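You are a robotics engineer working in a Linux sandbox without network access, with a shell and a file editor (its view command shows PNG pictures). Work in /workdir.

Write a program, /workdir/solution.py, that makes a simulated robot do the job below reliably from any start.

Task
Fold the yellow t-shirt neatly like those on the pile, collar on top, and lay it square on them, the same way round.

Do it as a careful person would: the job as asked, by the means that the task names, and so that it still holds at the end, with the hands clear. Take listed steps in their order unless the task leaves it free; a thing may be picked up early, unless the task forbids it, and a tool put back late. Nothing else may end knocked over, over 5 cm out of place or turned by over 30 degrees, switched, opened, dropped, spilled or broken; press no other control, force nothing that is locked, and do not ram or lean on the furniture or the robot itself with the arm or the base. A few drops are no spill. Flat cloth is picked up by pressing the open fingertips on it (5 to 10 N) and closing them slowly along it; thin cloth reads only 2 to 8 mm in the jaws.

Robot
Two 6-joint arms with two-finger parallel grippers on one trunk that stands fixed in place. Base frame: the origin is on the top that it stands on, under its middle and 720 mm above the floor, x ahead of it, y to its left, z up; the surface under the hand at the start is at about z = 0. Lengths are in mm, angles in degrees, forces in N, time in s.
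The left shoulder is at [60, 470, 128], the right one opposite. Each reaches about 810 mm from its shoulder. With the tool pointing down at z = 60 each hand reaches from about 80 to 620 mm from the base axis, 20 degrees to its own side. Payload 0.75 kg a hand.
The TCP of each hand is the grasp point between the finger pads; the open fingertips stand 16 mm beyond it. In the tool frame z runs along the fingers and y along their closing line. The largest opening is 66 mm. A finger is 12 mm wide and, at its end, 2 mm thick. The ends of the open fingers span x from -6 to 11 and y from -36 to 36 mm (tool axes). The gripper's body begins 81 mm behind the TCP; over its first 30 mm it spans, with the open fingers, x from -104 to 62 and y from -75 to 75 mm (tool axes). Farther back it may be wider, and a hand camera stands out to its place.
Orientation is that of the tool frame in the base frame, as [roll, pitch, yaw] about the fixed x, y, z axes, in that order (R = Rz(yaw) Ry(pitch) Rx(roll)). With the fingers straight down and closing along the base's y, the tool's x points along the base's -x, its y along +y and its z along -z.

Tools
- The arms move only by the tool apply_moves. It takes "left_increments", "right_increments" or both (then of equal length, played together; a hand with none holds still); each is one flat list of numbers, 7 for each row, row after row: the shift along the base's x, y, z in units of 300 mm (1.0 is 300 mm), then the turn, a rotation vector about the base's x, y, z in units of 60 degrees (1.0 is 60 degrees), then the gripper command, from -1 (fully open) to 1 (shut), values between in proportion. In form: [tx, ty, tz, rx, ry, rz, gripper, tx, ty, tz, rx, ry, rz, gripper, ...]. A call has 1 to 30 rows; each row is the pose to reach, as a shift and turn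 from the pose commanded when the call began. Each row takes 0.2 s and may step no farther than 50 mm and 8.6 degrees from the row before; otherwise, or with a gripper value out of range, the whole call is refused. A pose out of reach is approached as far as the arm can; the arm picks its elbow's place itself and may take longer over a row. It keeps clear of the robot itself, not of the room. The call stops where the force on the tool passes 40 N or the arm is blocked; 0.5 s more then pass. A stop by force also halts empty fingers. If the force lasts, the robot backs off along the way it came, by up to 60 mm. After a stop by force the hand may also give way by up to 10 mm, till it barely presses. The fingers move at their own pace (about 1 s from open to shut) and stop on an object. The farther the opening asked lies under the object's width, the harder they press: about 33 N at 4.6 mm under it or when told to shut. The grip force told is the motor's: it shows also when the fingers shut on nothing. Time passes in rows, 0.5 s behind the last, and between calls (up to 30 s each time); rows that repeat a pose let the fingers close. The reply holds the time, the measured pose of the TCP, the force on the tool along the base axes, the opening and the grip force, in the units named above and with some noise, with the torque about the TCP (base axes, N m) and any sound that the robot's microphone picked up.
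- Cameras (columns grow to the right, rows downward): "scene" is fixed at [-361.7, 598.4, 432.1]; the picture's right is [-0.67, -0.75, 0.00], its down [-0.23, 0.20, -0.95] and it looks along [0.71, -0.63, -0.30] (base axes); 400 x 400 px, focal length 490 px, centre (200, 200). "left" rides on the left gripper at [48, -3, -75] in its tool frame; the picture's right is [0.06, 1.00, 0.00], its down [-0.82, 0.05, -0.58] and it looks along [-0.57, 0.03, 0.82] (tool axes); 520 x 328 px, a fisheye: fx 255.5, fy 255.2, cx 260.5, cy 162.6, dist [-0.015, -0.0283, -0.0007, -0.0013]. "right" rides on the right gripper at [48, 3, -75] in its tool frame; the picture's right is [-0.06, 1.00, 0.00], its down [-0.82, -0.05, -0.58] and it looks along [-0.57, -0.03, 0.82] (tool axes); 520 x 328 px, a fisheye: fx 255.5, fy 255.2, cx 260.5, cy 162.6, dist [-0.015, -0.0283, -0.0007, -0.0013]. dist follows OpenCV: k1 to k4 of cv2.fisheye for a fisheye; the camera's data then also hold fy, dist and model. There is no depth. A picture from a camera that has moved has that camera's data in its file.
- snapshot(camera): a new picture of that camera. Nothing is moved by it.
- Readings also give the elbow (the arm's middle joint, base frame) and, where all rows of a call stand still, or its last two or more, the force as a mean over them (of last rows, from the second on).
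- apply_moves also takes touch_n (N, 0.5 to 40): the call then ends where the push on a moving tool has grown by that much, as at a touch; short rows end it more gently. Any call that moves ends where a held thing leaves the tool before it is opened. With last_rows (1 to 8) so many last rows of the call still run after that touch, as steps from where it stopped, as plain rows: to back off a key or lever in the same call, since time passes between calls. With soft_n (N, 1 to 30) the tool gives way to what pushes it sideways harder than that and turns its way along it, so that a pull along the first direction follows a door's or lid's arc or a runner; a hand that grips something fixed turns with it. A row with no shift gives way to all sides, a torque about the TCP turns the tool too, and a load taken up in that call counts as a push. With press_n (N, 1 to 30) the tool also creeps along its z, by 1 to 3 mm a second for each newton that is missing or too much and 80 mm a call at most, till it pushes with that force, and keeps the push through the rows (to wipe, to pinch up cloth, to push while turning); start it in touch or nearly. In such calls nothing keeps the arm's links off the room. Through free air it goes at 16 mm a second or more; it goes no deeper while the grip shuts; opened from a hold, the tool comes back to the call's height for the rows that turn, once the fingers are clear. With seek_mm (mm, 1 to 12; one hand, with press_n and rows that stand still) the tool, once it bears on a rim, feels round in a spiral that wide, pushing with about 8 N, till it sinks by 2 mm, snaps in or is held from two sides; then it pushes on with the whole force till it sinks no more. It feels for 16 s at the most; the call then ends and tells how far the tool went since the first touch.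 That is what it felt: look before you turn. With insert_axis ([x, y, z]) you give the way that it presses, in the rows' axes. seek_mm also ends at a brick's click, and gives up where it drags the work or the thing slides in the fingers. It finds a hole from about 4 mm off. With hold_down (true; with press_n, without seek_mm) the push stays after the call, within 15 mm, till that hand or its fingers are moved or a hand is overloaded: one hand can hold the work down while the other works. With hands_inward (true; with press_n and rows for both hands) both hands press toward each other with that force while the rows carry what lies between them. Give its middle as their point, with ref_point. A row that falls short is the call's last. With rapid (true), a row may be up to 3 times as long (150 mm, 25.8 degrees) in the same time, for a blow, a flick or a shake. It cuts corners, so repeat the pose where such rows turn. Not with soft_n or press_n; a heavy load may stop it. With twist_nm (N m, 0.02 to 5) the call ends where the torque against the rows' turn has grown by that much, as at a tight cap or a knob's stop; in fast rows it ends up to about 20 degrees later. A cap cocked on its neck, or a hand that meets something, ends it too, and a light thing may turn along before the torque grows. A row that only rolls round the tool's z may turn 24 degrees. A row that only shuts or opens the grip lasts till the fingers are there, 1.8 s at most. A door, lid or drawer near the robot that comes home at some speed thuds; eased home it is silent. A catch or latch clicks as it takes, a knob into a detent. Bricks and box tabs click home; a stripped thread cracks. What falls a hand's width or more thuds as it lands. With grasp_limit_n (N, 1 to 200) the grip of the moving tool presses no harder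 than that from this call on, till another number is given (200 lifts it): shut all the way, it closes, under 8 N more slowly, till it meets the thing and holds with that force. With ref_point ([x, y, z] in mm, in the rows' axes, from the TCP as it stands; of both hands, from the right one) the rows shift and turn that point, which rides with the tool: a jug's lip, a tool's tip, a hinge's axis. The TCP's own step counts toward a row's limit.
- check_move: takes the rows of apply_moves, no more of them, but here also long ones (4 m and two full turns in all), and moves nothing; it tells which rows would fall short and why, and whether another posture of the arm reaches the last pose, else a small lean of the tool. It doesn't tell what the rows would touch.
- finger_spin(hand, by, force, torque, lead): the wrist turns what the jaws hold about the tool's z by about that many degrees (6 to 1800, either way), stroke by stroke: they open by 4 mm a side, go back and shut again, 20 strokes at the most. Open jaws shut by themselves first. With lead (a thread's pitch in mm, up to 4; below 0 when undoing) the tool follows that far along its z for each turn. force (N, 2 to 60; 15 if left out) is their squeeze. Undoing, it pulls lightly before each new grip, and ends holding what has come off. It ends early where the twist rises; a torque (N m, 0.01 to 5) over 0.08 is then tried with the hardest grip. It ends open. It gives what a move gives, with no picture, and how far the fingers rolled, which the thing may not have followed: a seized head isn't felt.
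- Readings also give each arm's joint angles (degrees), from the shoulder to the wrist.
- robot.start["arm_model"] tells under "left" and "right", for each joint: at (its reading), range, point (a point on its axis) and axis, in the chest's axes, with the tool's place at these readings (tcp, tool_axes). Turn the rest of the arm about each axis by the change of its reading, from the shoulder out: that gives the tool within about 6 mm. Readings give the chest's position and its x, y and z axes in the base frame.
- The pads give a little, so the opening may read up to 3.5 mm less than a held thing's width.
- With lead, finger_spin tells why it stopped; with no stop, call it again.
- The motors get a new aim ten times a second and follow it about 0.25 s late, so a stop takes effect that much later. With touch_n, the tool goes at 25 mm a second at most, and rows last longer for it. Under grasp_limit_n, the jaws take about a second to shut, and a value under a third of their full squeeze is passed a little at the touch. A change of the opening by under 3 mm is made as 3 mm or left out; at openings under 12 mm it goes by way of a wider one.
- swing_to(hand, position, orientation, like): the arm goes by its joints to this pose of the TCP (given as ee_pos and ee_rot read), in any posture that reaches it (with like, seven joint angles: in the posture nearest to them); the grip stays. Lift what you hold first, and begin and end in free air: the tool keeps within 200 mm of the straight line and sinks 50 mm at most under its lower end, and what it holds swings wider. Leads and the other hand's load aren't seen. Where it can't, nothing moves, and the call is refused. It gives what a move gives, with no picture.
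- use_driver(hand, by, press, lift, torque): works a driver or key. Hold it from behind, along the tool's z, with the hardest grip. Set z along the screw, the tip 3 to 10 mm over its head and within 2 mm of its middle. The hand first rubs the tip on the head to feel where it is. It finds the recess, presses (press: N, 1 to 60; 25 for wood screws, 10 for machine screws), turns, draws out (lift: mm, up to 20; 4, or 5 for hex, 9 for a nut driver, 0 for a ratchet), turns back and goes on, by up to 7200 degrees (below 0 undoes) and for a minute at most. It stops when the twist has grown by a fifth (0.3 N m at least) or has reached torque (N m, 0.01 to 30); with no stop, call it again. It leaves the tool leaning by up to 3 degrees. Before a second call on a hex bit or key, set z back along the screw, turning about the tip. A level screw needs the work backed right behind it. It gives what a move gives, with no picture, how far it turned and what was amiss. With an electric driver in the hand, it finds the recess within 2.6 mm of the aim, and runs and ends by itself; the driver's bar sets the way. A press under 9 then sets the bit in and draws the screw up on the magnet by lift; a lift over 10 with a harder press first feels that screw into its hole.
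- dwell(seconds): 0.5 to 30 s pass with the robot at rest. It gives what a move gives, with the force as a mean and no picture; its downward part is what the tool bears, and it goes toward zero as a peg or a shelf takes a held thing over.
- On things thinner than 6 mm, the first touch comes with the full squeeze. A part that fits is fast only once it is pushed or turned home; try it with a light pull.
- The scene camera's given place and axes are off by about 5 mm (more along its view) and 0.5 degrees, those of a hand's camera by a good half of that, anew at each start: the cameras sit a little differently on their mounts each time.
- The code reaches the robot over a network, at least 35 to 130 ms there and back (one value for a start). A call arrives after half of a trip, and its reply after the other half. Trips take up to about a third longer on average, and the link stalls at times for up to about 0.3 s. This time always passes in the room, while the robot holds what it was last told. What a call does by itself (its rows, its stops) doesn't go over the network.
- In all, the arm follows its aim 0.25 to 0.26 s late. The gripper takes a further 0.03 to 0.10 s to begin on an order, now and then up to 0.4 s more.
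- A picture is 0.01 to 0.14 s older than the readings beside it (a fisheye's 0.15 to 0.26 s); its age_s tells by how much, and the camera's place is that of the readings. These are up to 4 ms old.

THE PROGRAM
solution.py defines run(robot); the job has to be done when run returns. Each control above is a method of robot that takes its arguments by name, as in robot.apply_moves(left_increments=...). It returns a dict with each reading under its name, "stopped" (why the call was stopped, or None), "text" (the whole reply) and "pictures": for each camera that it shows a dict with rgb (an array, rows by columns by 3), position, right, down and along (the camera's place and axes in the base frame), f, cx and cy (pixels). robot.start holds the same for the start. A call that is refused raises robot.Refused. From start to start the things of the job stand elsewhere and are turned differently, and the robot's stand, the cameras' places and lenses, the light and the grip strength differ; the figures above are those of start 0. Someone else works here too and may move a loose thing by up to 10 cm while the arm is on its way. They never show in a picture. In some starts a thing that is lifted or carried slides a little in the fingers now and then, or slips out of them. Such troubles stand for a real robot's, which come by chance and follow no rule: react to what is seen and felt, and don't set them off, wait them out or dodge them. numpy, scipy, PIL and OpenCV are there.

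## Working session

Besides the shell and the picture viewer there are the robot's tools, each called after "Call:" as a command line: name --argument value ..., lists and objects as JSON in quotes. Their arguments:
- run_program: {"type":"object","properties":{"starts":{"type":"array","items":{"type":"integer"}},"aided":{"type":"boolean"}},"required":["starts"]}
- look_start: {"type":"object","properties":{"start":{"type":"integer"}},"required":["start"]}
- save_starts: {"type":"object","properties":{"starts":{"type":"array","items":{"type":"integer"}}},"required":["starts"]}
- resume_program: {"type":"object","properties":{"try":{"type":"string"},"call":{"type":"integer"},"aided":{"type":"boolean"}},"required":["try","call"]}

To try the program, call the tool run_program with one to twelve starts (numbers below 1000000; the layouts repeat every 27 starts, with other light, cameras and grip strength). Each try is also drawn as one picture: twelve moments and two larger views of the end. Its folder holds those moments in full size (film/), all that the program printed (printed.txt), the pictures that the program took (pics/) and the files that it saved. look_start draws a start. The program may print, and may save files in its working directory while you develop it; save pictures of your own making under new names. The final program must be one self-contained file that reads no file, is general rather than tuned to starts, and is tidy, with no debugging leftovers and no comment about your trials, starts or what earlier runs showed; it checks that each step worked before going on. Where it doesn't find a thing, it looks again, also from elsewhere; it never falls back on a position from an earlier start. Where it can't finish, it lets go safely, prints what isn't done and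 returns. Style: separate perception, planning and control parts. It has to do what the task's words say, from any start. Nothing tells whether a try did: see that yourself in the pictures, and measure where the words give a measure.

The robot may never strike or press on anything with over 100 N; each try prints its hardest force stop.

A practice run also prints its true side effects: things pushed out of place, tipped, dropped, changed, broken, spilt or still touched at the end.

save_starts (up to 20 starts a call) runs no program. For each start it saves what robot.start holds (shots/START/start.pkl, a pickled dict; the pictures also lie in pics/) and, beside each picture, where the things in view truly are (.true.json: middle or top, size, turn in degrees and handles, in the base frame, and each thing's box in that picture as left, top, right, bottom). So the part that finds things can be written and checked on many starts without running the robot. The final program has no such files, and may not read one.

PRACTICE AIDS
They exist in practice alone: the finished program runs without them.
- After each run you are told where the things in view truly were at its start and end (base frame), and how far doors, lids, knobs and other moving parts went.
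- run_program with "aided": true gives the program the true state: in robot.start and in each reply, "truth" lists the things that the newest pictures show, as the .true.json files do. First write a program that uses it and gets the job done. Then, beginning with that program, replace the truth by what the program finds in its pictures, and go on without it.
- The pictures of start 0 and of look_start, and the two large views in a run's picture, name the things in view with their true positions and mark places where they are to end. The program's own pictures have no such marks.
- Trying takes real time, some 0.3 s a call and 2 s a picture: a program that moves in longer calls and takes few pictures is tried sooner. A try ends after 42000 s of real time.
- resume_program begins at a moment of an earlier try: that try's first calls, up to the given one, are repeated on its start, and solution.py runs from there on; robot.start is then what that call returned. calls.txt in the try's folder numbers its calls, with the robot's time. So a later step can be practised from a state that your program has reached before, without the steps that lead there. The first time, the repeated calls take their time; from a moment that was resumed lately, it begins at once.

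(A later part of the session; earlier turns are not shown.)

View /workdir/runs/034_start120/film.png

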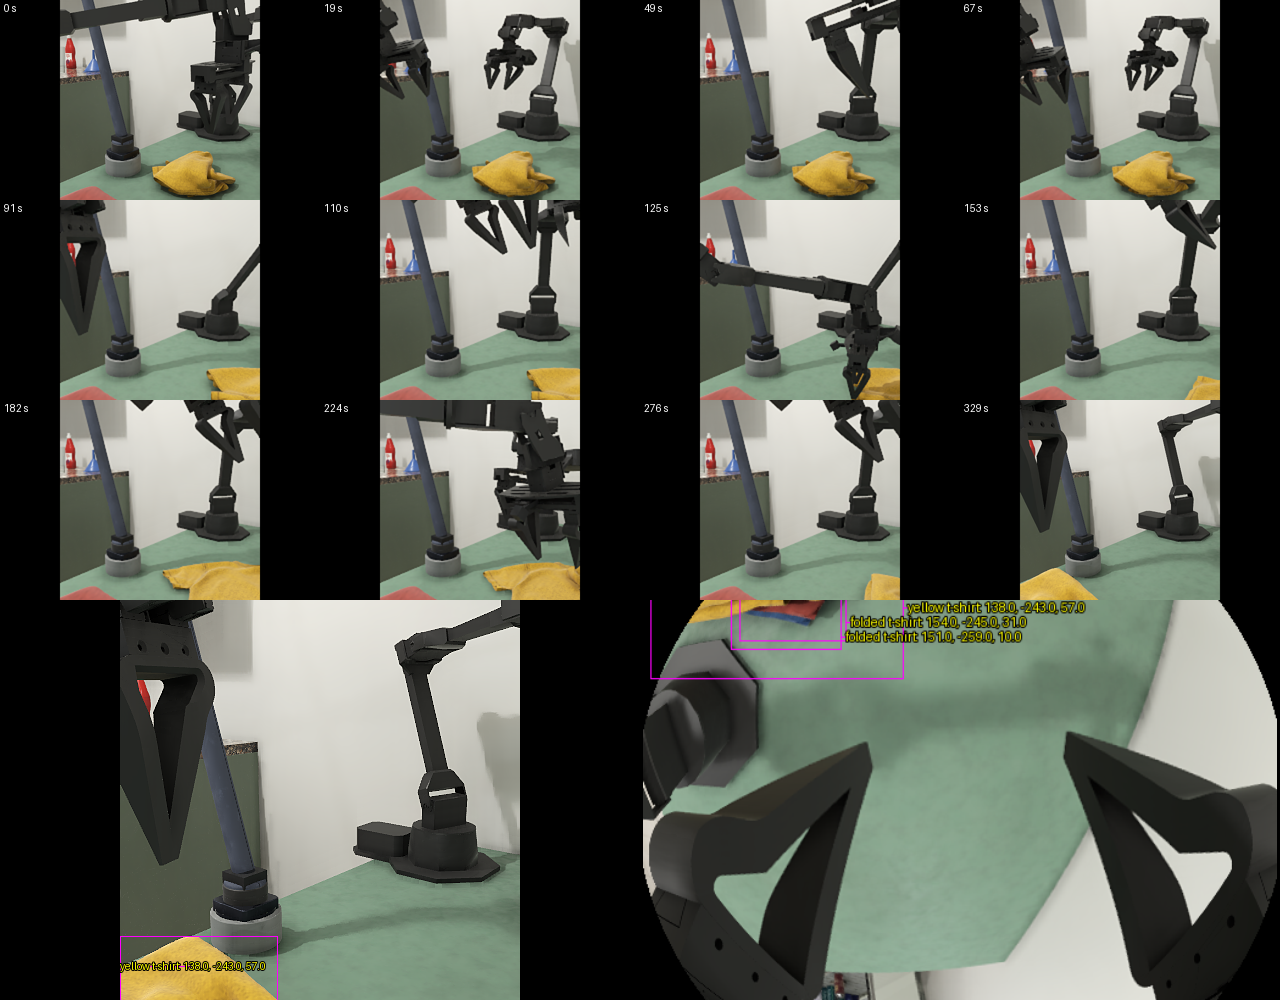

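```bash
cd /workdir/runs; for s in 114 129; do echo == $s; ls 034_start$s; cat 034_start$s/printed.txt; tail -3 034_start$s/calls.txt | cut -c1-200; done; cat 034_start120/pics/002_left.json; echo; head -12 034_start120/calls.txt | cut -c1-220; cat ../dev/rv.py; cat /tmp/p1.py
```

```text
== 114
pics
printed.txt
solution.py
Trailing the shirt from a corner
Laying it out by two corners
Laying it out by its hem
Folding in a side
Folding in a side
Folding it in half
Laying it on the pile
== 129
pics
printed.txt
solution.py
Trailing the shirt from a corner
Laying it out by two corners
Laying it out by its hem
Folding in a side
Folding in a side
Folding it in half
Laying it on the pile
{"position": [416.2, 181.9, 470.9], "right": [-0.7836, -0.6073, -0.1308], "down": [-0.6201, 0.7521, 0.2233], "along": [-0.0372, 0.2561, -0.9659], "f": 255.5, "cx": 260.5, "cy": 162.6, "fy": 255.2, "dist": [-0.015, -0.0283, -0.0007, -0.0013], "model": "fisheye", "age_s": 0.249}
1 4.4 s apply_moves
2 4.4 s snapshot
3 4.5 s snapshot
4 7.0 s apply_moves
5 7.0 s snapshot
6 7.2 s snapshot
7 10.0 s apply_moves
8 10.1 s snapshot
9 10.2 s snapshot
10 12.2 s apply_moves
11 12.6 s snapshot
12 12.7 s snapshot
"""viewer for recorded runs"""
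import sys,glob; sys.path.insert(0,'/workdir/dev')
from core import *
import rec
from cam import tile,save
from t1 import jr
def looks(run):
    """list of (look record, views, tag of the step before, tag of the step after, plan after)"""
    L=rec.load(run); out=[]; snaps=[]; read=None; tag='start'
    for e in L:
        if e['kind']=='call':
            if e['name']=='snapshot':
                c=e['args']['camera']
                if c!='scene': snaps.append((c,e['reply']['pictures'][c],read))
            else: read=e['reply']
        elif e['kind']=='look':
            out.append(dict(e,snaps=snaps[-e['nviews']:],before=tag,plans=[]))
        elif e['kind']=='plan':
            tag=e['tag']
            if out: out[-1]['plans'].append(e)
    return out
def views(k):
    if 'V' not in k:
        arms={h:Arm(h) for h in HANDS}
        for h in HANDS: arms[h].errors=k['errors'][h]
        k['V']=[View(arms[c],p,jr(c,r)) for c,p,r in k['snaps']]
        for v,p in zip(k['V'],k['play']): v.play=p
    return k['V']
class Top:
    def __init__(s,V,h=3,x=(80,680),y=(-250,430),res=2.,power=2):
        s.x,s.y,s.res=x,y,res
        X,Y=np.meshgrid(np.arange(x[1],x[0],-res),np.arange(y[1],y[0],-res),indexing='ij'); P=at_height(np.stack([X,Y],-1),h); acc=0;tot=0
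        for v in V:
            rgb,o=v.sample(P,v.picture['rgb'],v.open); w=(v.weight(P)**power*(o>.99))[...,None]; acc=acc+rgb*w; tot=tot+w
        s.im=np.ascontiguousarray((acc/(tot+1e-30)).astype(np.uint8))
    def px(s,p): return (int(round((s.y[1]-p[1])/s.res)),int(round((s.x[1]-p[0])/s.res)))
    def truth(s,T):
        for p,t in zip(T['own_corners']+[T['neck']],'0123n'):
            cv2.circle(s.im,s.px(p),2,(255,0,255)); cv2.putText(s.im,t,s.px(np.array(p[:2])-[0,6]),0,.4,(0,0,255))
    def text(s,t): cv2.putText(s.im,t,(3,12),0,.4,(255,255,255))
    def plan(s,e):
        for h,(tips,tools) in e['paths'].items():
            a=tips[0,:2]; y=tools[0][:2,1]; cv2.line(s.im,s.px(a-23*y),s.px(a+23*y),(255,0,0) if h=='left' else (0,0,255),1)
    def poly(s,P,col=(255,255,255),closed=True): cv2.polylines(s.im,[np.array([s.px(p) for p in P])],closed,col)
def scenes(run,lo=0,hi=999):
    return [(e['n'],e['tag'],e['reply']['pictures']['scene']['rgb']) for e in rec.load(run) if e['kind']=='call' and e['name']=='snapshot' and e['args']['camera']=='scene' and lo<=e['n']<=hi]
def runs(n): return sorted(glob.glob(f'/workdir/runs/{n:03d}_*'),key=lambda r:int(r.split('start')[1]))
def sheet(n,sel,cols,name='a',starts=None,**kw):
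    ims=[]
    for r in runs(n):
        if starts and int(r.split('start')[1]) not in starts: continue
        for i,k in enumerate(looks(r)):
            if sel(i,k):
                t=Top(views(k),k['height'],**kw)
                if k['truth']: t.truth(k['truth'])
                t.text(f"{r.split('start')[1]}#{i} {k['before']}")
                for e in k['plans']: t.plan(e)
                ims.append(t.im)
    save(tile(ims,cols),name); return len(ims)
def hovers(run):
    """(plan, hand, view, truth, look) of the close looks"""
    L=rec.load(run); out=[]; plan=None; left=[]; K=iter(looks(run))
    for e in L:
        if e['kind']=='look': k=next(K)
        elif e['kind']=='plan': plan=e; left=list(e['paths'])
        elif e['kind']=='call':
            if e['name']!='snapshot':
                read=e['reply']
                if any(v[-1]>.99 for n,v in e['args'].items() if 'increments' in n): left=[]
            elif e['args']['camera'] in left:
                h=e['args']['camera']; a=Arm(h); a.errors=k['errors'][h]; left.remove(h)
                out.append((plan,h,View(a,e['reply']['pictures'][h],jr(h,read)),k['truth'],k))
    return out
def story(n,starts,first,cols,name='a',**kw):
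    """one row a try: the looks from the step `first` on, leaving out those after which nothing moved"""
    ims=[]
    for r in runs(n):
        s=int(r.split('start')[1])
        if s not in starts: continue
        K=looks(r); i0=[i for i,k in enumerate(K) if k['before']==first][-1]; row=[]
        for i in range(i0,len(K)):
            k=K[i]
            if i+1<len(K) and k['truth'] and np.abs(np.subtract(k['truth']['own_corners'],K[i+1]['truth']['own_corners'])).max()<3: continue
            t=Top(views(k),k['height'],**kw)
            if k['truth']: t.truth(k['truth'])
            t.text(f"{s}#{i} {k['before']}")
            for e in k['plans']: t.plan(e)
            row.append(t.im)
        ims+=(row+[row[0]*0]*cols)[:cols]
    save(tile(ims,cols),name)
def zoom(n,items,cols,name='a',half=160,res=.9,power=3):
    """items: (start, tag): the first look after the last step with that tag, centred on the shirt"""
    ims=[]
    for s,tag in items:
        K=[k for k in looks(f'/workdir/runs/{n:03d}_start{s}') if k['before']==tag]
        if not K: continue
        k=K[-1]; c=k['points'].mean(0)
        t=Top(views(k),k['height'],x=(c[0]-half,c[0]+half),y=(c[1]-half,c[1]+half),res=res,power=power)
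        t.im=t.im[:int(2*half/res),:int(2*half/res)].copy()
        if k['truth']: t.truth(k['truth'])
        t.text(f'{s} {tag}'); ims.append(t.im)
    save(tile(ims,cols),name)
import sys,pickle; sys.path.insert(0,'/workdir/dev')
from rv import *
def upright(V,B,h,half=150,res=1.15,power=4):
    X,Y=np.meshgrid(np.arange(-half,half,res),np.arange(half,-half,-res)); P=at_height(B.place(np.stack([X,Y],-1)),h); acc=tot=0
    for v in V:
        rgb,o=v.sample(P,v.picture['rgb'],v.open); w=(v.weight(P)**power*(o>.99))[...,None]; acc=acc+rgb*w; tot=tot+w
    return np.ascontiguousarray((acc/(tot+1e-30)).astype(np.uint8)),lambda l:(int((l[0]+half)/res),int((half-l[1])/res))
if __name__=='__main__':
  ims=[]
  for n in map(int,sys.argv[1:]):
    for r in runs(n):
        K=looks(r); s=r.split('start')[1]
        for i,k in enumerate(K):
            if k['before']=='fold_half' and K[i-1]['before']!='fold_half':
                B=Box.around(k['points'],k['shape'][0][1]+180); im,px=upright(views(k),B,18.); cv2.putText(im,f"{s}#{i} {B.width:.0f}x{B.length:.0f} z{k['truth']['top_z']:.0f}",(2,12),0,.42,(255,255,255))
                for e in k['plans']:
                    if e['tag']=='lay_on_pile':
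                        for h,(tips,tools) in e['paths'].items():
                            g=e['grips'][h]; a=g[0]; y=tools[0][:2,1]; cv2.line(im,px(B.local(a-g[6]/2*y)),px(B.local(a+g[6]/2*y)),(255,0,0) if h=='left' else (0,0,255),1)
                ims.append(im)
                if i+1<len(K) and K[i+1]['before']=='lay_on_pile':
                    k=K[i+1]; p=Box(*k['pile']); im,px=upright(views(k),p,k['top']+16.); cv2.rectangle(im,px([-94,-114]),px([94,114]),(255,255,255)); cv2.putText(im,f"P z{k['truth']['top_z']:.0f}",(2,12),0,.42,(255,255,255)); ims.append(im)
                else: ims.append(im*0)
  save(tile(ims,6),'a')tail: cannot open '034_start114/calls.txt' for reading: No such file or directory
tail: cannot open '034_start129/calls.txt' for reading: No such file or directory
```

```bash
cd /workdir; cat src/a_geometry.py | sed -n 25,193p
```

```text
# ---------------------------------------------------------------------------
# Geometry and kinematics
# ---------------------------------------------------------------------------

HANDS = ("left", "right")
SIDE = {"left": 1, "right": -1}
SHOULDER = {hand: np.array([60.0, 470.0 * SIDE[hand], 128.0]) for hand in HANDS}
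UPPER_ARM = np.array([59.5, 0.0, 300.0])
FOREARM = 300.0
WRIST_TO_TIP = 215.7
TCP_TO_TIP = 16.0
FULL_OPENING = 66.0
JOINT_LOW = np.array([-170.0, -100.0, 28.0, -160.0, 12.0, -172.0])
JOINT_HIGH = np.array([170.0, 68.0, 172.0, 160.0, 123.0, 172.0])
UP = np.array([0.0, 0.0, 1.0])
POST_FOOT_RADIUS, POST_RADIUS, POST_SLOPE = 55.0, 22.0, 0.3
# The post's foot and the arms' bases as upright blocks: x, y, half side, radius of the corners and height.
BLOCKS = [(0.0, 0.0, 0.0, POST_FOOT_RADIUS, 45.0), (0.0, 0.0, 0.0, 42.0, 100.0),
          *((*SHOULDER[hand][:2], *block) for hand in HANDS for block in [(115.0, 0.0, 99.0), (0.0, 58.0, 160.0)])]

Links = namedtuple("Links", "elbow wrist tip tool roll_axis pitch_axis")


def unit(angle):
    angle = np.radians(angle)
    return np.stack([np.cos(angle), np.sin(angle)], -1)


def heading(vector):
    vector = np.asarray(vector)
    return np.degrees(np.arctan2(vector[..., 1], vector[..., 0]))


def length(vector):
    return np.linalg.norm(vector, axis=-1)


def wrap(angle):
    return (angle + 180.0) % 360.0 - 180.0


def at_height(xy, z):
    xy = np.asarray(xy, float)
    return np.concatenate([xy, np.broadcast_to(z, xy.shape[:-1])[..., None]], -1)


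def rotation(vector):
    vector = np.asarray(vector, float)
    matrices = Rotation.from_rotvec(vector.reshape(-1, 3), degrees=True).as_matrix()
    return matrices.reshape(vector.shape + (3,))


def rotation_between(start, end):
    turn = end @ np.swapaxes(start, -1, -2)
    vectors = Rotation.from_matrix(turn.reshape(-1, 3, 3)).as_rotvec(degrees=True)
    return vectors.reshape(turn.shape[:-1])


def rot_y(angle):
    return rotation(np.multiply.outer(angle, [0.0, 1.0, 0.0]))


def rot_z(angle):
    return rotation(np.multiply.outer(angle, UP))


def tool_axes(yaw, lean):
    """Fingers down and closing across `yaw`, then tipped along the 2-vector `lean`."""
    return rotation(np.cross(at_height(lean, 0.0), UP)) @ rot_z(yaw) @ rot_y(180.0)


def outward(hand, points):
    """Heading from the hand's shoulder to the points."""
    return heading(np.asarray(points)[..., :2] - SHOULDER[hand][:2])


def resample(corners, spacing):
    """Evenly spaced points along a closed polygon."""
    ring = np.vstack([corners, corners[:1]])
    way = np.r_[0.0, np.cumsum(length(np.diff(ring, axis=0)))]
    steps = np.arange(0.0, way[-1], spacing)
    return np.stack([np.interp(steps, way, column) for column in ring.T], -1)


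def robot_distance(points):
    """How far points are from the robot's post and from the bases of its arms."""
    xy, z = points[..., :2], points[..., 2]
    free = length(xy + np.maximum(z - 80.0, 0.0)[..., None] * [POST_SLOPE, 0.0]) - POST_RADIUS
    for x, y, half, radius, height in BLOCKS:
        beside = np.maximum(length(np.maximum(np.abs(xy - [x, y]) - half, 0.0)) - radius, 0.0)
        free = np.minimum(free, np.hypot(beside, np.maximum(z - height, 0.0)))
    return free


def forward(hand, joints):
    q = np.moveaxis(np.asarray(joints, float), -1, 0)
    upper = rot_z(q[0]) @ rot_y(q[1])
    fore = upper @ rot_y(q[2])
    rolled = fore @ rot_z(q[3])
    tool = rolled @ rot_y(q[4]) @ rot_z(q[5])
    elbow = SHOULDER[hand] + upper @ UPPER_ARM
    wrist = elbow + FOREARM * fore[..., 2]
    tip = wrist + WRIST_TO_TIP * tool[..., 2]
    return Links(elbow, wrist, tip, tool, fore[..., 2], rolled[..., 1])


def inverse(hand, tip, tool):
    """Elbow-up joint angles for a fingertip pose; out of reach, the arm comes out straight."""
    wrist = tip - WRIST_TO_TIP * tool[..., 2] - SHOULDER[hand]
    upper = length(UPPER_ARM)
    cosine = (length(wrist) ** 2 - upper ** 2 - FOREARM ** 2) / (2 * upper * FOREARM)
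    bend = np.arccos(np.clip(cosine, -1.0, 1.0))
    crank = np.arctan2(UPPER_ARM[0], UPPER_ARM[2])
    shoulder = np.degrees(np.arctan2(length(wrist[..., :2]), wrist[..., 2]) - crank
                          - np.arctan2(FOREARM * np.sin(bend), upper + FOREARM * np.cos(bend)))
    waist, elbow = heading(wrist), np.degrees(bend + crank)
    rest = np.swapaxes(rot_z(waist) @ rot_y(shoulder + elbow), -1, -2) @ tool
    pitch = np.degrees(np.arccos(np.clip(rest[..., 2, 2], -1.0, 1.0)))
    spin = np.degrees(np.arctan2(rest[..., 2, 1], -rest[..., 2, 0]))
    return np.stack([waist, shoulder, elbow, heading(rest[..., 2]), pitch, spin], -1)


def joint_margin(joints):
    return np.minimum(joints - JOINT_LOW, JOINT_HIGH - joints).min(-1)


def leading(hand, joints):
    """Aims that run ahead of a joint path by as much as shoulder and elbow give way, most when they lift."""
    lifting = [np.zeros(2)]
    for step in np.diff(joints[:, 1:3], axis=0):
        lifting.append(np.clip(lifting[-1] - step / 1.6, 0.0, 1.0))
    shoulder, elbow = np.transpose(lifting)
    reach = length((forward(hand, joints).wrist - SHOULDER[hand])[:, :2])
    aims = joints.copy()
    aims[:, 1] -= reach / 500.0 * (0.4 + 1.45 * shoulder)
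    aims[:, 2] -= 0.3 + 0.9 * elbow
    return aims


class Arm:
    """Relates an arm's joint readings to where its fingertips and camera truly are."""

    # Joint offsets, shift of the base, turn and shift of the camera on its mount.
    SPREAD = np.array([1, 1, 1, 3, 3, 3, 3, 3, 3, 0.3, 0.3, 0.3, 3, 3, 3], float)
    WRIST_DROOP = 0.5

    def __init__(self, hand):
        self.hand = hand
        self.errors = np.zeros(len(self.SPREAD))

    def droop(self, joints):
        links = forward(self.hand, joints)
        torque = np.cross(UP, links.tool[..., 2]) * self.WRIST_DROOP
        droop = np.zeros(np.shape(joints))
        droop[..., 3] = (torque * links.roll_axis).sum(-1)
        droop[..., 4] = (torque * links.pitch_axis).sum(-1)
        return droop

    def links(self, joints, errors=None):
        errors = self.errors if errors is None else errors
        links = forward(self.hand, joints + errors[..., :6] + self.droop(joints))
        return links._replace(tip=links.tip + errors[..., 6:9])

    def joints(self, tip, tool):
        joints = inverse(self.hand, tip - self.errors[6:9], tool)
        return joints - self.errors[:6] - self.droop(joints)
```

```bash
cd /workdir; cat src/b_perception.py
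```

```text
# ---------------------------------------------------------------------------
# Perception: pictures, calibration and the top view
# ---------------------------------------------------------------------------

CELL = 2.5
FINGERFUL = 480.0
PINCH_OPENING, SWEEP = 46.0, 20.0
LEAST_SIDE_ROOM = 600.0
CLEAR_AGREEMENT = 0.2
GRID_ORIGIN = np.array([-220.0, -640.0])
GRID = GRID_ORIGIN + CELL * np.moveaxis(np.indices((420, 512)), 0, -1)


def to_cells(xy):
    return (np.asarray(xy) - GRID_ORIGIN) / CELL


def lookup(image, cells):
    cells = np.asarray(cells, float)
    values = ndimage.map_coordinates(image, cells.reshape(-1, 2).T, order=1, mode="nearest")
    return values.reshape(cells.shape[:-1])


def signed_distance(mask):
    """Distance in cells from the mask's border, negative inside."""
    return np.where(mask, 0.5 - ndimage.distance_transform_edt(mask),
                    ndimage.distance_transform_edt(~mask) - 0.5)


def largest_patch(mask):
    labels, count = ndimage.label(ndimage.binary_opening(mask))
    if not count:
        return np.zeros_like(mask)
    return ndimage.binary_fill_holes(labels == np.bincount(labels.ravel())[1:].argmax() + 1)


def border(mask):
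    contours, _ = cv2.findContours(mask.astype(np.uint8), cv2.RETR_EXTERNAL, cv2.CHAIN_APPROX_NONE)
    return GRID_ORIGIN + CELL * max(contours, key=len)[:, 0, ::-1]


def blur(image, sigma):
    return cv2.GaussianBlur(image.astype(np.float32), (0, 0), sigma)


def detail(image, valid, fine, coarse):
    """Band-pass filter that ignores what lies outside `valid`."""
    def smooth(sigma):
        return blur(image * valid, sigma) / (blur(valid, sigma) + 1e-4)
    return (smooth(fine) - smooth(coarse)) * valid


class View:
    """A picture of a hand's camera, sorted by colour, with the camera's pose."""

    # Turn and shift of the camera that the arm's model does not explain.
    SPREAD = np.array([0.3, 0.3, 0.3, 2.5, 2.5, 2.5])

    def __init__(self, arm, picture, joints):
        self.arm, self.picture, self.joints = arm, picture, joints
        read = forward(arm.hand, joints)
        self.mount_place = (np.asarray(picture["position"]) - read.tip) @ read.tool
        self.mount_axes = np.array([picture[k] for k in ("right", "down", "along")]) @ read.tool
        self.play = np.zeros(len(self.SPREAD))
        self.sort_colours(np.asarray(picture["rgb"]))

    def sort_colours(self, rgb):
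        logs = np.log(blur(rgb, 0.7) + 6.0)
        chroma = logs[..., [0, 2]] - logs[..., [1]]
        dark = logs.max(-1) < np.log(70.0)
        fingers = dark & (logs.max(-1) > np.log(30.0))
        if fingers.any():
            chroma -= np.median(chroma[fingers], 0)
        red, blue = chroma[..., 0], chroma[..., 1]
        grey = ndimage.binary_opening((length(chroma) < 0.11) | (dark & (blue > -0.4)), iterations=2)
        self.open = ~ndimage.binary_dilation(grey, iterations=3)
        self.yellow = (blue < -0.45) & (red > -0.05) & (red < -blue)
        self.table = ndimage.binary_erosion((red < -0.09) & (blue > -0.35) & ~dark, iterations=2)
        self.coloured = (red > 0.27) & ~self.yellow & (blue > -0.45)
        self.brightness = np.log(rgb[..., :2].mean(-1) + 6.0)

    def pose(self, change=None):
        """The camera's place and axes, for any changes to the arm's errors and the play."""
        values = np.r_[self.arm.errors, self.play] + (0.0 if change is None else change)
        links = self.arm.links(self.joints, values[..., :15])
        offset = links.tool @ (self.mount_place + values[..., 12:15])[..., None]
        turn = rotation(values[..., 15:18]) @ links.tool @ rotation(values[..., 9:12])
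        return links.tip + offset[..., 0] + values[..., 18:], self.mount_axes @ np.swapaxes(turn, -1, -2)

    def doubt(self):
        """How far the play may be from nothing; wider for a view that has proved to be far off."""
        return self.SPREAD * max(1.0, (length(self.play / self.SPREAD) / 2.5) ** 2)

    def rays(self, points):
        place, axes = self.pose()
        return (points - place) @ axes.T

    def ground(self, rays):
        """Where rays meet the table, and how that depends on the pose's parameters."""
        step = 0.01
        place, axes = self.pose(np.vstack([np.zeros(21), step * np.eye(21)]))
        way = rays @ axes
        spots = place[:, None, :2] - way[..., :2] * place[:, None, 2:] / way[..., 2:]
        return spots[0], np.moveaxis(spots[1:] - spots[0], 0, -1) / step

    def sample(self, points, *images):
        """The images' values where a grid of points shows; zero outside the picture."""
        lens, rays = self.picture, self.rays(points)
        radius = length(rays[..., :2]) + 1e-9
        angle = np.arctan2(radius, rays[..., 2])
        bent = angle * np.polyval(np.r_[np.asarray(lens["dist"])[::-1], 1.0], angle ** 2)
        scale = np.where(angle < 1.1, bent, 100.0) / radius
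        columns = (lens["cx"] + lens["f"] * scale * rays[..., 0]).astype(np.float32)
        rows = (lens["cy"] + lens["fy"] * scale * rays[..., 1]).astype(np.float32)
        return [cv2.remap(image.astype(np.float32), columns, rows, cv2.INTER_LINEAR) for image in images]

    def weight(self, points):
        """How well the points are seen: most from near by and from straight above."""
        way = self.pose()[0] - points
        return (way[..., 2] / length(way)) ** 4 * (400.0 / length(way)) ** 2

    def texture(self):
        """The table's mottling seen from above, and where it is seen."""
        image, table = self.sample(at_height(GRID, 0.0), blur(self.brightness, 0.7), self.table)
        valid = (table > 0.99).astype(np.float32)
        grain = detail(image, valid, 1.0, 5.0)
        if valid.any():
            grain /= 1.5 * np.median(np.abs(grain[valid > 0])) + 1e-9
        energy = blur(np.minimum(grain ** 2, 100.0), 3.5)
        return (grain / np.sqrt(1.0 + energy ** 2 / 4)).astype(np.float32), valid


def match_textures(first, second, search, half=18, spacing=26):
    """Table points of the first texture, and where the second one shows them."""
    size = 2 * half + 1
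    usable = (cv2.blur(first[1], (size, size)) > 0.9) & (cv2.blur(second[1], (size, size)) > 0.6)
    padded = np.pad(second[0], search + half)
    pairs = []
    for row, column in np.argwhere(usable[half:-half:spacing, half:-half:spacing]) * spacing + half:
        patch = first[0][row - half:row + half + 1, column - half:column + half + 1]
        window = padded[row:row + size + 2 * search, column:column + size + 2 * search]
        scores = cv2.matchTemplate(window, patch, cv2.TM_CCOEFF_NORMED)
        _, best, _, (j, i) = cv2.minMaxLoc(scores)
        if best > 0.5 and 0 < min(i, j) and max(i, j) < 2 * search:
            before, after = scores[[i - 1, i], [j, j - 1]], scores[[i + 1, i], [j, j + 1]]
            peak = [i, j] + 0.5 * (before - after) / (before + after - 2 * best - 1e-6)
            pairs.append([[row, column], peak + [row - search, column - search]])
    pairs = np.array(pairs, np.float32).reshape(-1, 2, 2)
    if len(pairs) < 5:
        return None
    _, agree = cv2.estimateAffine2D(pairs[:, 0].copy(), pairs[:, 1].copy(), ransacReprojThreshold=2.5)
    if agree is None or agree.sum() < 5:
        return None
    return at_height(GRID_ORIGIN + CELL * pairs[agree[:, 0] > 0].transpose(1, 0, 2), 0.0)


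def robust_rows(misfit, slope, scale):
    """Weighted rows of a least-squares problem in which points that fit badly count little."""
    weight = 0.5 / np.sqrt(1.0 + (length(misfit) / scale) ** 2)
    return (misfit * weight[:, None]).ravel(), (slope * weight[:, None, None]).reshape(misfit.size, -1)


def calibrate(arms, views):
    """Find the arms' errors from how the table's mottling lines up between the views."""
    owners = [(arms[hand], "errors") for hand in HANDS] + [(view, "play") for view in views]
    ends = np.cumsum([len(owner.SPREAD) for owner, _ in owners])
    slots = np.split(np.arange(ends[-1]), ends[:-1])
    columns = [np.r_[slots[HANDS.index(view.arm.hand)], slot] for view, slot in zip(views, slots[2:])]
    for search in (36, 12, 4):
        textures = [view.texture() for view in views]
        ties = []
        for i, j in itertools.combinations(range(len(views)), 2):
            points = match_textures(textures[i], textures[j], search)
            if points is not None:
                ties.append((i, views[i].rays(points[0]), j, views[j].rays(points[1])))
        for scale in (30.0, 8.0, 2.0):
            values = np.concatenate([getattr(*owner) for owner in owners])
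            doubt = np.concatenate([Arm.SPREAD] * 2 + [view.doubt() for view in views])
            normal, gradient = np.diag(doubt ** -2.0), values / doubt ** 2
            for i, rays_i, j, rays_j in ties:
                (spots_i, slope_i), (spots_j, slope_j) = views[i].ground(rays_i), views[j].ground(rays_j)
                slope = np.zeros(spots_i.shape + values.shape)
                slope[..., columns[i]] += slope_i
                slope[..., columns[j]] -= slope_j
                misfit, slope = robust_rows(spots_i - spots_j, slope, scale)
                normal += slope.T @ slope
                gradient += slope.T @ misfit
            values -= np.linalg.solve(normal, gradient)
            for owner, slot in zip(owners, slots):
                setattr(*owner, values[slot])
    if len(ties) < len(views):
        raise Setback("the cameras' views of the table do not line up")


def table_texture(views):
    """The table's mottling from all views, as a reference for later ones."""
    grains, valids = zip(*(view.texture() for view in views))
    weights = np.array([valid * view.weight(at_height(GRID, 0.0)) for valid, view in zip(valids, views)])
    grain = (weights * grains).sum(0) / (weights.sum(0) + 1e-6)
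    return grain.astype(np.float32), (weights.sum(0) > 0.02).astype(np.float32)


def register(view, reference):
    """Refine a view's pose against the table's mottling."""
    points = match_textures(view.texture(), reference, 12, spacing=13)
    if points is None:
        return
    rays = view.rays(points[0])
    for scale in (8.0, 2.0, 2.0):
        spots, slope = view.ground(rays)
        misfit, slope = robust_rows(spots - points[1, :, :2], slope[..., 15:], scale)
        view.play = view.play - np.linalg.solve(slope.T @ slope + np.diag(view.doubt() ** -2.0),
                                                slope.T @ misfit + view.play / view.doubt() ** 2)


def vote(views, colour, points):
    """The share of the views that show a colour at a grid of points, and their total weight."""
    votes, total = 0.0, 0.0
    for view in views:
        shown, visible = view.sample(points, getattr(view, colour), view.open)
        weight = view.weight(points) * (visible > 0.99)
        votes, total = votes + weight * shown, total + weight
    return votes / (total + 1e-9), total


class Outline:
    """The yellow shirt seen from above, taken to lie at a given height."""

    def __init__(self, views, height):
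        self.views, self.height = views, height
        share, weight = vote(views, "yellow", at_height(GRID, height))
        seen = weight > 0.04
        nearest_seen = ndimage.distance_transform_edt(~seen, return_distances=False, return_indices=True)
        cloth = (share > 0.65)[tuple(nearest_seen)] & (seen | (robot_distance(at_height(GRID, height)) > 0.0))
        self.mask = largest_patch(blur(cloth, 1.0) > 0.5)
        if (self.mask & seen).sum() * CELL ** 2 < 5000:
            raise Setback("the yellow shirt is not in view")
        self.field = CELL * signed_distance(self.mask)
        self.points = resample(border(self.mask), 4.0)
        self.centre = GRID[self.mask].mean(0)
        self.area = self.mask.sum() * CELL ** 2
        self.poorly_seen = (lookup(weight, to_cells(self.points)) < 0.4).mean()

    def distance(self, xy):
        return lookup(self.field, to_cells(xy))

    def corners(self, reach=45.0):
        """The outline's corners, sharpest first, as (point, inward heading, opening angle)."""
        steps = int(reach / 4.0)
        before = np.roll(self.points, steps, 0) - self.points
        after = np.roll(self.points, -steps, 0) - self.points
        angle = np.abs(wrap(heading(before) - heading(after)))
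        inward = heading(before / length(before)[:, None] + after / length(after)[:, None])
        angle[self.distance(self.points + 8.0 * unit(inward)) > 0] = 180.0
        sharpest = angle <= ndimage.minimum_filter1d(angle, steps + 1, mode="wrap")
        found = sorted(np.flatnonzero(sharpest & (angle <= max(140.0, angle.min()))), key=lambda i: angle[i])
        return [Corner(self.points[i], inward[i], angle[i]) for i in found]

    def corners_near(self, points):
        """The corner nearest to each of the points that has one close by."""
        nearest = [(min(self.corners(), key=lambda corner: length(corner.point - point)), point) for point in points]
        return [corner for corner, point in nearest if length(corner.point - point) < 70.0]

    def long_box(self, near_heading):
        """The rectangle round the outline that runs along its long axis."""
        axis = heading(np.linalg.eigh(np.cov(GRID[self.mask].T))[1][:, 1])
        return Box.along(self.points, near_heading + wrap(2 * (axis - near_heading)) / 2)

    def spot(self, point, inward):
        return pinch_spot(lambda xy: self.distance(xy) < 0, point, inward)

    def grip(self, corner):
        """A pinch that closes across the tip of a corner."""
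        return Grip(self.spot(corner.point, corner.inward), corner.inward, corner.inward + 90.0)

    def edge_grip(self, corner, closing, over):
        """A pinch near a corner that sweeps the cloth's edge along `closing` against the inner finger."""
        return Grip(self.spot(corner.point, corner.inward), corner.inward, closing, SWEEP, over)

    def shoulder_grip(self, strip, side):
        """A pinch at the right (side 1) or left (-1) shoulder of a shirt whose sides are folded in."""
        corner, closing = self.outermost(strip.heading - 45.0 * side), strip.heading + 180.0 - 15.0 * side
        return Grip(self.spot(corner.point, corner.inward) + 2.0 * unit(closing), corner.inward, closing,
                    SWEEP + 2.0, strip.heading + 180.0, 3.0, PINCH_OPENING + 4.0)

    def side_grip(self, packet, side, below):
        """A pinch through all layers at the right (side 1) or left (-1) edge of a folded shirt, `below` its collar."""
        level = np.abs(packet.local(self.points)[:, 1] - packet.length / 2 + below) < 5.0
        edge = self.outermost(packet.heading - 90.0 * side, level)
        return Grip(edge.point + 20.0 * unit(edge.inward), edge.inward, packet.heading + 180.0 - 80.0 * side,
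                    SWEEP - 1.0, packet.heading + 180.0, thickness=9.0, opening=60.0, steady=True)

    def outermost(self, toward, among=slice(None)):
        """The corner that stands out farthest along a heading, among some of the outline's points."""
        points = self.points[among]
        if not len(points):
            raise Unreachable("the shirt has no edge where it is to be pinched")
        return Corner(points[np.argmax(points @ unit(toward))], toward + 180.0)

    def shift_in(self, view, fingers, grip):
        """How far from its place in this outline a view from just above shows the spot to pinch."""
        def is_cloth(xy):
            return view.sample(at_height(xy, self.height), view.yellow & ~fingers)[0] > 0.5

        shift = pinch_spot(is_cloth, grip.point, grip.inward) - self.spot(grip.point, grip.inward)
        if length(shift) > 25.0:
            raise Setback("the shirt is no longer where it was seen")
        return shift


Corner = namedtuple("Corner", "point inward angle", defaults=(90.0,))

# A pinch at `point`: the fingers close along `closing` while the hand moves that way by `sweep`.
# `over` is the heading along which the cloth is then turned over, if it is.
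# The inner finger presses on cloth of some `thickness`; the outer one reaches down beside it.
# A `steady` hand keeps the tilt with which it has pinched, so as not to twist the cloth.
# Where the arm needs it, the fingers may close askew by up to `skew`.
Grip = namedtuple("Grip", "point inward closing sweep over thickness opening steady skew",
                  defaults=(0.0, 0.0, 0.0, PINCH_OPENING, False, 90.0))


def pinch_spot(is_cloth, point, inward, radius=60.0, step=1.25):
    """The middle of the fingerful of cloth near `point` that stands out farthest against `inward`."""
    steps = np.arange(-radius, radius + step, step)
    patch = np.stack(np.meshgrid(steps, steps, indexing="ij"), -1)
    cloth = patch[ndimage.binary_opening(is_cloth(point + patch), iterations=2)]
    count = int(FINGERFUL / step ** 2)
    if len(cloth) < 2 * count:
        raise Setback("the shirt is not where it was expected")
    depth = cloth @ unit(inward) + (cloth @ unit(inward + 90.0)) ** 2 / 150.0
    return point + cloth[np.argsort(depth)[:count]].mean(0)


class Box(namedtuple("Box", "centre heading width length")):
    """A rectangle on the table; its length runs along `heading`."""

    @classmethod
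    def around(cls, points, near_heading):
        angle = cv2.minAreaRect(points.astype(np.float32))[2]
        return cls.along(points, near_heading + (angle - near_heading + 45.0) % 90.0 - 45.0)

    @classmethod
    def along(cls, points, angle):
        axes = unit(np.array([angle - 90.0, angle]))
        low, high = (points @ axes.T).min(0), (points @ axes.T).max(0)
        return cls((low + high) / 2 @ axes, angle, *(high - low))

    def place(self, local):
        return self.centre + np.asarray(local) @ unit(np.array([self.heading - 90.0, self.heading]))

    def collar_end(self):
        return self.place([0.0, self.length / 2])

    def corners(self):
        return self.place(np.array([[1, 1], [-1, 1], [-1, -1], [1, -1]]) * [self.width / 2, self.length / 2])

    def local(self, xy):
        return (xy - self.centre) @ unit(np.array([self.heading - 90.0, self.heading])).T

    def distance(self, xy):
        beyond = np.abs(self.local(xy)) - [self.width / 2, self.length / 2]
        return length(np.maximum(beyond, 0.0)) + np.minimum(beyond.max(-1), 0.0)


def neckline_strength(views, colour, top, toward, height):
    """How clearly the dark seam of a front neckline shows in the middle below the collar's top at `top`."""
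    patch = at_height(Box(top, toward, 0.0, 0.0).place(np.moveaxis(np.mgrid[-90:91:2.0, -120:21:2.0], 0, -1)), height)
    grain, total = 0.0, 1e-12
    for view in views:
        image, valid = view.sample(patch, view.brightness, getattr(view, colour) & view.open)
        valid = ndimage.binary_erosion(valid > 0.99, iterations=2)
        weight = valid * view.weight(patch) ** 5
        grain, total = grain + weight * detail(image, valid, 1.0, 4.0), total + weight
    middle, depth, half_width, rise, slant = (grid.reshape(-1, 1) for grid in np.meshgrid(
        np.arange(-18.0, 19.0, 2.0), np.arange(48.0, 83.0, 2.0), [35.0, 44.0], [15.0, 22.0, 29.0], [-5.0, 0.0, 5.0]))
    along = np.linspace(-1.0, 1.0, 41)
    seams = np.stack([middle + half_width * along, rise * np.abs(along) ** 2.3 + slant * along - depth], -1)
    return np.percentile(-lookup(grain / total, (seams + [90.0, 120.0]) / 2.0), 35, axis=1).max()


def loft(views, box):
    """How high the yellow cloth's lumps stand over the table, by the heights at which the views of its knit agree."""
    x, y = box.width / 2 - 18.0, box.length / 2 - 25.0
    patch = box.place(np.moveaxis(np.mgrid[-x:x:1.5, -y:y:1.5], 0, -1))

    def agreement(height):
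        points, grains, weights = at_height(patch, height), [], []
        for view in views:
            image, valid = view.sample(points, view.brightness, view.yellow & view.open)
            grain = detail(image, valid > 0.99, 0.8, 3.0)
            weights.append((valid > 0.99) * view.weight(points) ** 0.5)
            grains.append(weights[-1] * grain / np.sqrt(blur(grain ** 2, 5.0) + 1e-6))
        products = [blur(np.sum(parts, 0) ** 2 - np.sum(np.square(parts), 0), 7.0) for parts in (grains, weights)]
        return products[0] / (products[1] + 1e-3)

    heights = np.arange(4.0, 80.0, 2.0)
    scores = np.array([agreement(height) for height in heights])
    return np.percentile(heights[scores.argmax(0)] * (scores.max(0) > CLEAR_AGREEMENT), 96)


def pile_border(views, top):
    share, weight = vote(views, "coloured", at_height(GRID, top - 10.0))
    patch = largest_patch((share > 0.6) & (weight > 0.05))
    if patch.sum() * CELL ** 2 < 15000:
        raise Setback("the pile is not in view")
    return resample(border(patch), 4.0)


def find_pile(views):
    """The top shirt of the pile as a Box headed to its collar, and the pile's height."""
    share, weight = vote(views, "coloured", at_height(GRID, 30.0))
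    patch = largest_patch((share > 0.5) & (weight > 0.05))
    if patch.sum() * CELL ** 2 < 15000:
        raise Setback("the pile is not in view")
    around = ndimage.find_objects(ndimage.binary_dilation(patch, iterations=20).astype(int))[0]

    def disagreement(height):
        share, weight = vote(views, "coloured", at_height(GRID[around], height))
        return (share * (1 - share) * (weight > 0.05)).sum()

    top = min(np.arange(10.0, 100.0, 3.0), key=disagreement) + 10.0
    points = pile_border(views, top)
    boxes = [Box.around(points, angle) for angle in (0.0, 90.0, 180.0, -90.0)]
    return max(boxes, key=lambda box: neckline_strength(views, "coloured", box.collar_end(), box.heading, top)), top


def follow_pile(views, pile, top):
    """The pile where the views show it; None unless they show all of it."""
    try:
        seen = Box.around(pile_border(views, top), pile.heading)
    except Setback:
        return None
    if max(abs(seen.width - pile.width), abs(seen.length - pile.length)) > 10.0:
        return None
    return pile._replace(centre=seen.centre, heading=seen.heading)


def find_walls(views):
    """The table's far and side edges, as outward normals and their distances from the origin."""
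    count = sum(view.sample(at_height(GRID, 0.0), view.table)[0] > 0.9 for view in views)
    hull = cv2.convexHull(border(largest_patch(count >= 2)).astype(np.float32))[:, 0]
    normals = unit(np.arange(-90.0, 91.0, 2.0))
    return normals, np.maximum((hull @ normals.T).max(0), LEAST_SIDE_ROOM * np.abs(normals[:, 1]))
```

```bash
cd /workdir; cat src/c_shape.py
```

```text
# ---------------------------------------------------------------------------
# Perception: the shirt's shape
# ---------------------------------------------------------------------------

# The pattern of a flat t-shirt about its middle: across to the right, and along to the collar.
HEM = np.array([157.0, -212.0])
ARMPIT = np.array([157.0, 40.0])
CUFF = np.array([197.0, 22.0])
SLEEVE = np.array([240.0, 106.0])
SHOULDER_SEAM = np.array([150.0, 166.0])
COLLAR = np.array([50.0, 209.0])
NECK = np.array([20.0, 200.0])
PATTERN_CELL, PATTERN_SPAN = 2.0, 600.0
HEM_FITS, SHIRT_FITS = 5.5, 18.0


class Pattern:
    """A flat piece of cloth, given by the corners of its right half."""

    def __init__(self, *half):
        corners = np.vstack([half, np.array(half[::-1]) * [-1, 1]])
        size = int(2 * PATTERN_SPAN / PATTERN_CELL)
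        cells = ((corners[:, ::-1] + PATTERN_SPAN) / PATTERN_CELL).round().astype(np.int32)
        self.field = PATTERN_CELL * signed_distance(cv2.fillPoly(np.zeros((size, size), np.uint8), [cells], 1) > 0)
        self.points = resample(corners, 14.0)

    def distance(self, points):
        return lookup(self.field, (points + PATTERN_SPAN) / PATTERN_CELL)


SHIRT = Pattern(HEM, ARMPIT, CUFF, SLEEVE, SHOULDER_SEAM, COLLAR, NECK)
BODY = Pattern(HEM, SHOULDER_SEAM, COLLAR, NECK)


def beyond_fold(points, angle, offset):
    """How far points lie beyond a fold line, and the line's normal."""
    normal = unit(angle)
    return (points * normal).sum(-1, keepdims=True) - np.asarray(offset)[..., None], normal


def folded(points, folds):
    for angle, offset in folds:
        beyond, normal = beyond_fold(points, angle, offset)
        points = points - 2 * np.maximum(beyond, 0.0) * normal
    return points


class Shape:
    """The shirt lying on the table, folded along lines given as (normal's angle, offset).

    The sleeves may be tucked in.
    """

    def __init__(self, centre, toward, folds=()):
        self.frame = Box(np.asarray(centre, float), toward, 0.0, 0.0)
        self.folds = [tuple(fold) for fold in folds]

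    def place(self, points):
        return self.frame.place(folded(np.asarray(points, float), self.folds))

    def folded_along(self, fold):
        return Shape(self.frame.centre, self.frame.heading, self.folds + [fold])

    def distance(self, xy, pattern):
        """The signed distance of table points from the folded pattern."""
        points = self.frame.local(xy)[None]
        cut = np.full(points.shape[:-1], -np.inf)
        for angle, offset in reversed(self.folds):
            beyond, normal = beyond_fold(points, angle, offset)
            cut = np.concatenate([np.maximum(cut, beyond[..., 0])] * 2)
            points = np.concatenate([points, points - 2 * beyond * normal])
        return np.maximum(cut, pattern.distance(points)).min(0)

    def errors(self, outline):
        """How far the outline is from this shape, and this shape's edges are outside the outline."""
        points = outline.points[::3]
        return np.r_[np.maximum(self.distance(points, SHIRT), 0.0) + np.minimum(self.distance(points, BODY), 0.0),
                     np.maximum(outline.distance(self.place(BODY.points)), 0.0)]

    def misfit(self, outline):
        return np.sqrt(np.mean(self.errors(outline) ** 2))

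    def roughness(self, outline):
        """Over 1 where the outline falls short of this shape as it does when the hem or collar is folded under."""
        collar = self.place(BODY.points[BODY.points[:, 1] > 170.0])
        return max(self.misfit(outline) / 9.0, outline.distance(collar).max() / 18.0)

    def fitted(self, outline):
        def shape(values):
            return Shape(values[:2], values[2], values[3:].reshape(-1, 2))

        def errors(values):
            return np.r_[shape(values).errors(outline), values[3:] - start[3:]]

        start = np.r_[self.frame.centre, self.frame.heading, np.ravel(self.folds)]
        return shape(least_squares(errors, start, x_scale="jac", loss="soft_l1", f_scale=3.0, max_nfev=25).x)


# A hem's heading to the collar, its right (1) and left (-1) corners, and how much of it lies in wrinkles.
Hem = namedtuple("Hem", "axis corners slack")


def spread_hem(outline):
    """The hem if it lies spread out with the sides next to it; else None."""
    edges = BODY.points[(BODY.points[:, 1] < -60.0) & (length(np.abs(BODY.points) - np.abs(HEM)) > 40.0)]

    def errors(pose):
        return outline.distance(Shape(pose[:2], pose[2]).place(edges))

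    best, least = None, HEM_FITS
    for corner, side in itertools.product(outline.corners(), (1, -1)):
        toward = corner.inward - 45.0 * side
        centre = Shape(corner.point, toward).place(-HEM * [side, 1])
        if outline.distance(Shape(centre, toward).place([0.0, -100.0])) < -60.0:
            pose = least_squares(errors, np.r_[centre, toward], loss="soft_l1", f_scale=3.0).x
            shape = Shape(pose[:2], pose[2])
            stray = np.maximum(shape.distance(outline.points, SHIRT) - 25.0, 0.0)
            misfit = np.sqrt(np.mean(errors(pose) ** 2) + np.mean(stray ** 2))
            if misfit < least:
                best, least = Hem(pose[2], {end: shape.place(HEM * [end, 1]) for end in (1, -1)}, 0.0), misfit
    return best


def trailing_hem(outline, held):
    """The hem if it trails straight from the corner that the second of two hands has let go; else None."""
    for anchor, corner in itertools.product(outline.corners_near(held[1:]), outline.corners()):
        chord = corner.point - anchor.point
        edge = outline.distance(np.linspace(anchor.point, corner.point, 17)[2:-2])
        if (235.0 < length(chord) < 2 * HEM[0] and corner.angle < 108.0 and -20.0 < edge.min() and edge.max() < 10.0
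                and length(corner.point - held).min() > 150.0):
            side = int(np.sign((outline.centre - anchor.point) @ unit(heading(chord) + 90.0)))
            return Hem(heading(chord) + 90.0 * side, {side: corner.point, -side: anchor.point},
                       HEM[0] - length(chord) / 2)
    return None


def far_pair(outline, held):
    """A corner that a hand has let go and a far one that hung from it, from left to right; else nothing.

    Hung from one hand, the other sleeve trails on the outer side; hung from two, it is the sharpest corner below.
    Blunt corners are mere folds.
    """
    def promise(pair):
        anchor, corner = pair
        return length(corner.point - anchor.point) + (0.6 * corner.point[0] if len(held) == 1 else -4.0 * corner.angle)

    pairs = [(anchor, corner) for anchor, corner in itertools.product(outline.corners_near(held), outline.corners())
             if length(corner.point - anchor.point) > (370.0 if len(held) == 1 else 300.0)
             and corner.angle < 121.0 and length(corner.point - held).min() > 150.0]
    return sorted(max(pairs, key=promise, default=()), key=lambda corner: -corner.point[1])


# The pile's rounded edges stand out by this much beyond its outline.
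PILE_RIM = 4.0
FRONT_SEAM = 0.03
HIGHEST_LOFT = 47.0


class Packet:
    """The folded shirt with its collar about `toward` a heading, measured against the top shirt of the pile."""

    def __init__(self, outline, toward, pile):
        self.outline = outline
        self.model = pile._replace(width=pile.width + 2 * PILE_RIM, length=pile.length + 2 * PILE_RIM)
        self.box = Box.around(outline.points, toward)

    def gaps(self):
        """How far the cloth stays inside its rectangle, along both sides and along the folded edge."""
        x, y = self.box.width / 2, self.box.length / 2
        edges = np.linspace([[-x, 15.0 - y], [x, 15.0 - y], [15.0 - x, -y]],
                            [[-x, y - 60.0], [x, y - 60.0], [x - 15.0, -y]], 20)
        return self.outline.distance(self.box.place(edges))

    def offset(self):
        """How far the edge that lies worst is from that of the pile."""
        points, half = self.model.local(self.outline.points), np.array(self.model[2:]) / 2
        return np.abs([points.min(0) + half, points.max(0) - half]).max()

    def fold_flaw(self, leeway):
        """What is not neat about the fold, or None."""
        box, gaps = self.box, self.gaps()
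        if max(abs(box.width - self.model.width), abs(box.length - self.model.length)) > 20.0 * leeway:
            return f"the folded shirt measures {box.width:.0f} by {box.length:.0f} mm"
        if 1.0 - self.outline.area / (box.width * box.length) > 0.128 * leeway or gaps.max() > 20.0 * leeway:
            return "the folded shirt is not square"
        if np.median(gaps, 0).max() > 11.0 * leeway:
            return "something sticks out of the folded shirt"
        seam = neckline_strength(self.outline.views, "yellow", box.collar_end(), box.heading, self.outline.height + 6.0)
        if seam < 0.8 * FRONT_SEAM / leeway:
            return "the collar does not show in the middle on top"
        return None

    def loft_flaw(self, leeway):
        """What shows that it is not smooth as it lies on the table, or None."""
        return "the folded shirt is lumpy" if loft(self.outline.views, self.box) > HIGHEST_LOFT * leeway else None

    def place_flaw(self, leeway):
        """What is wrong with how it lies on the pile, or None."""
        if self.offset() > 19.0 * leeway:
            return "the shirt's edges do not lie over those of the pile"
        if abs(wrap(self.box.heading - self.model.heading)) > 8.0 * leeway:
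            return "the shirt does not lie square on the pile"
        share, weight = vote(self.outline.views, "coloured", at_height(GRID, self.outline.height - 20.0))
        if (self.box.distance(GRID[(share > 0.8) & (weight > 0.05)]) > 25.0).sum() * CELL ** 2 > 500:
            return "the pile stands out under the shirt"
        return None
```

Call:
save_starts --starts '[108,109,113,114,120,122,127,129,130,132,133,134]'

```text
shots/108: start.pkl, pics/000_scene.true.json, pics/000_right.true.json, pics/000_left.true.json
shots/109: start.pkl, pics/000_scene.true.json, pics/000_right.true.json, pics/000_left.true.json
shots/113: start.pkl, pics/000_scene.true.json, pics/000_right.true.json, pics/000_left.true.json
shots/114: start.pkl, pics/000_scene.true.json, pics/000_right.true.json, pics/000_left.true.json
shots/120: start.pkl, pics/000_scene.true.json, pics/000_right.true.json, pics/000_left.true.json
shots/122: start.pkl, pics/000_scene.true.json, pics/000_right.true.json, pics/000_left.true.json
shots/127: start.pkl, pics/000_scene.true.json, pics/000_right.true.json, pics/000_left.true.json
shots/129: start.pkl, pics/000_scene.true.json, pics/000_right.true.json, pics/000_left.true.json
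shots/130: start.pkl, pics/000_scene.true.json, pics/000_right.true.json, pics/000_left.true.json
shots/132: start.pkl, pics/000_scene.true.json, pics/000_right.true.json, pics/000_left.true.json
shots/133: start.pkl, pics/000_scene.true.json, pics/000_right.true.json, pics/000_left.true.json
shots/134: start.pkl, pics/000_scene.true.json, pics/000_right.true.json, pics/000_left.true.json
```

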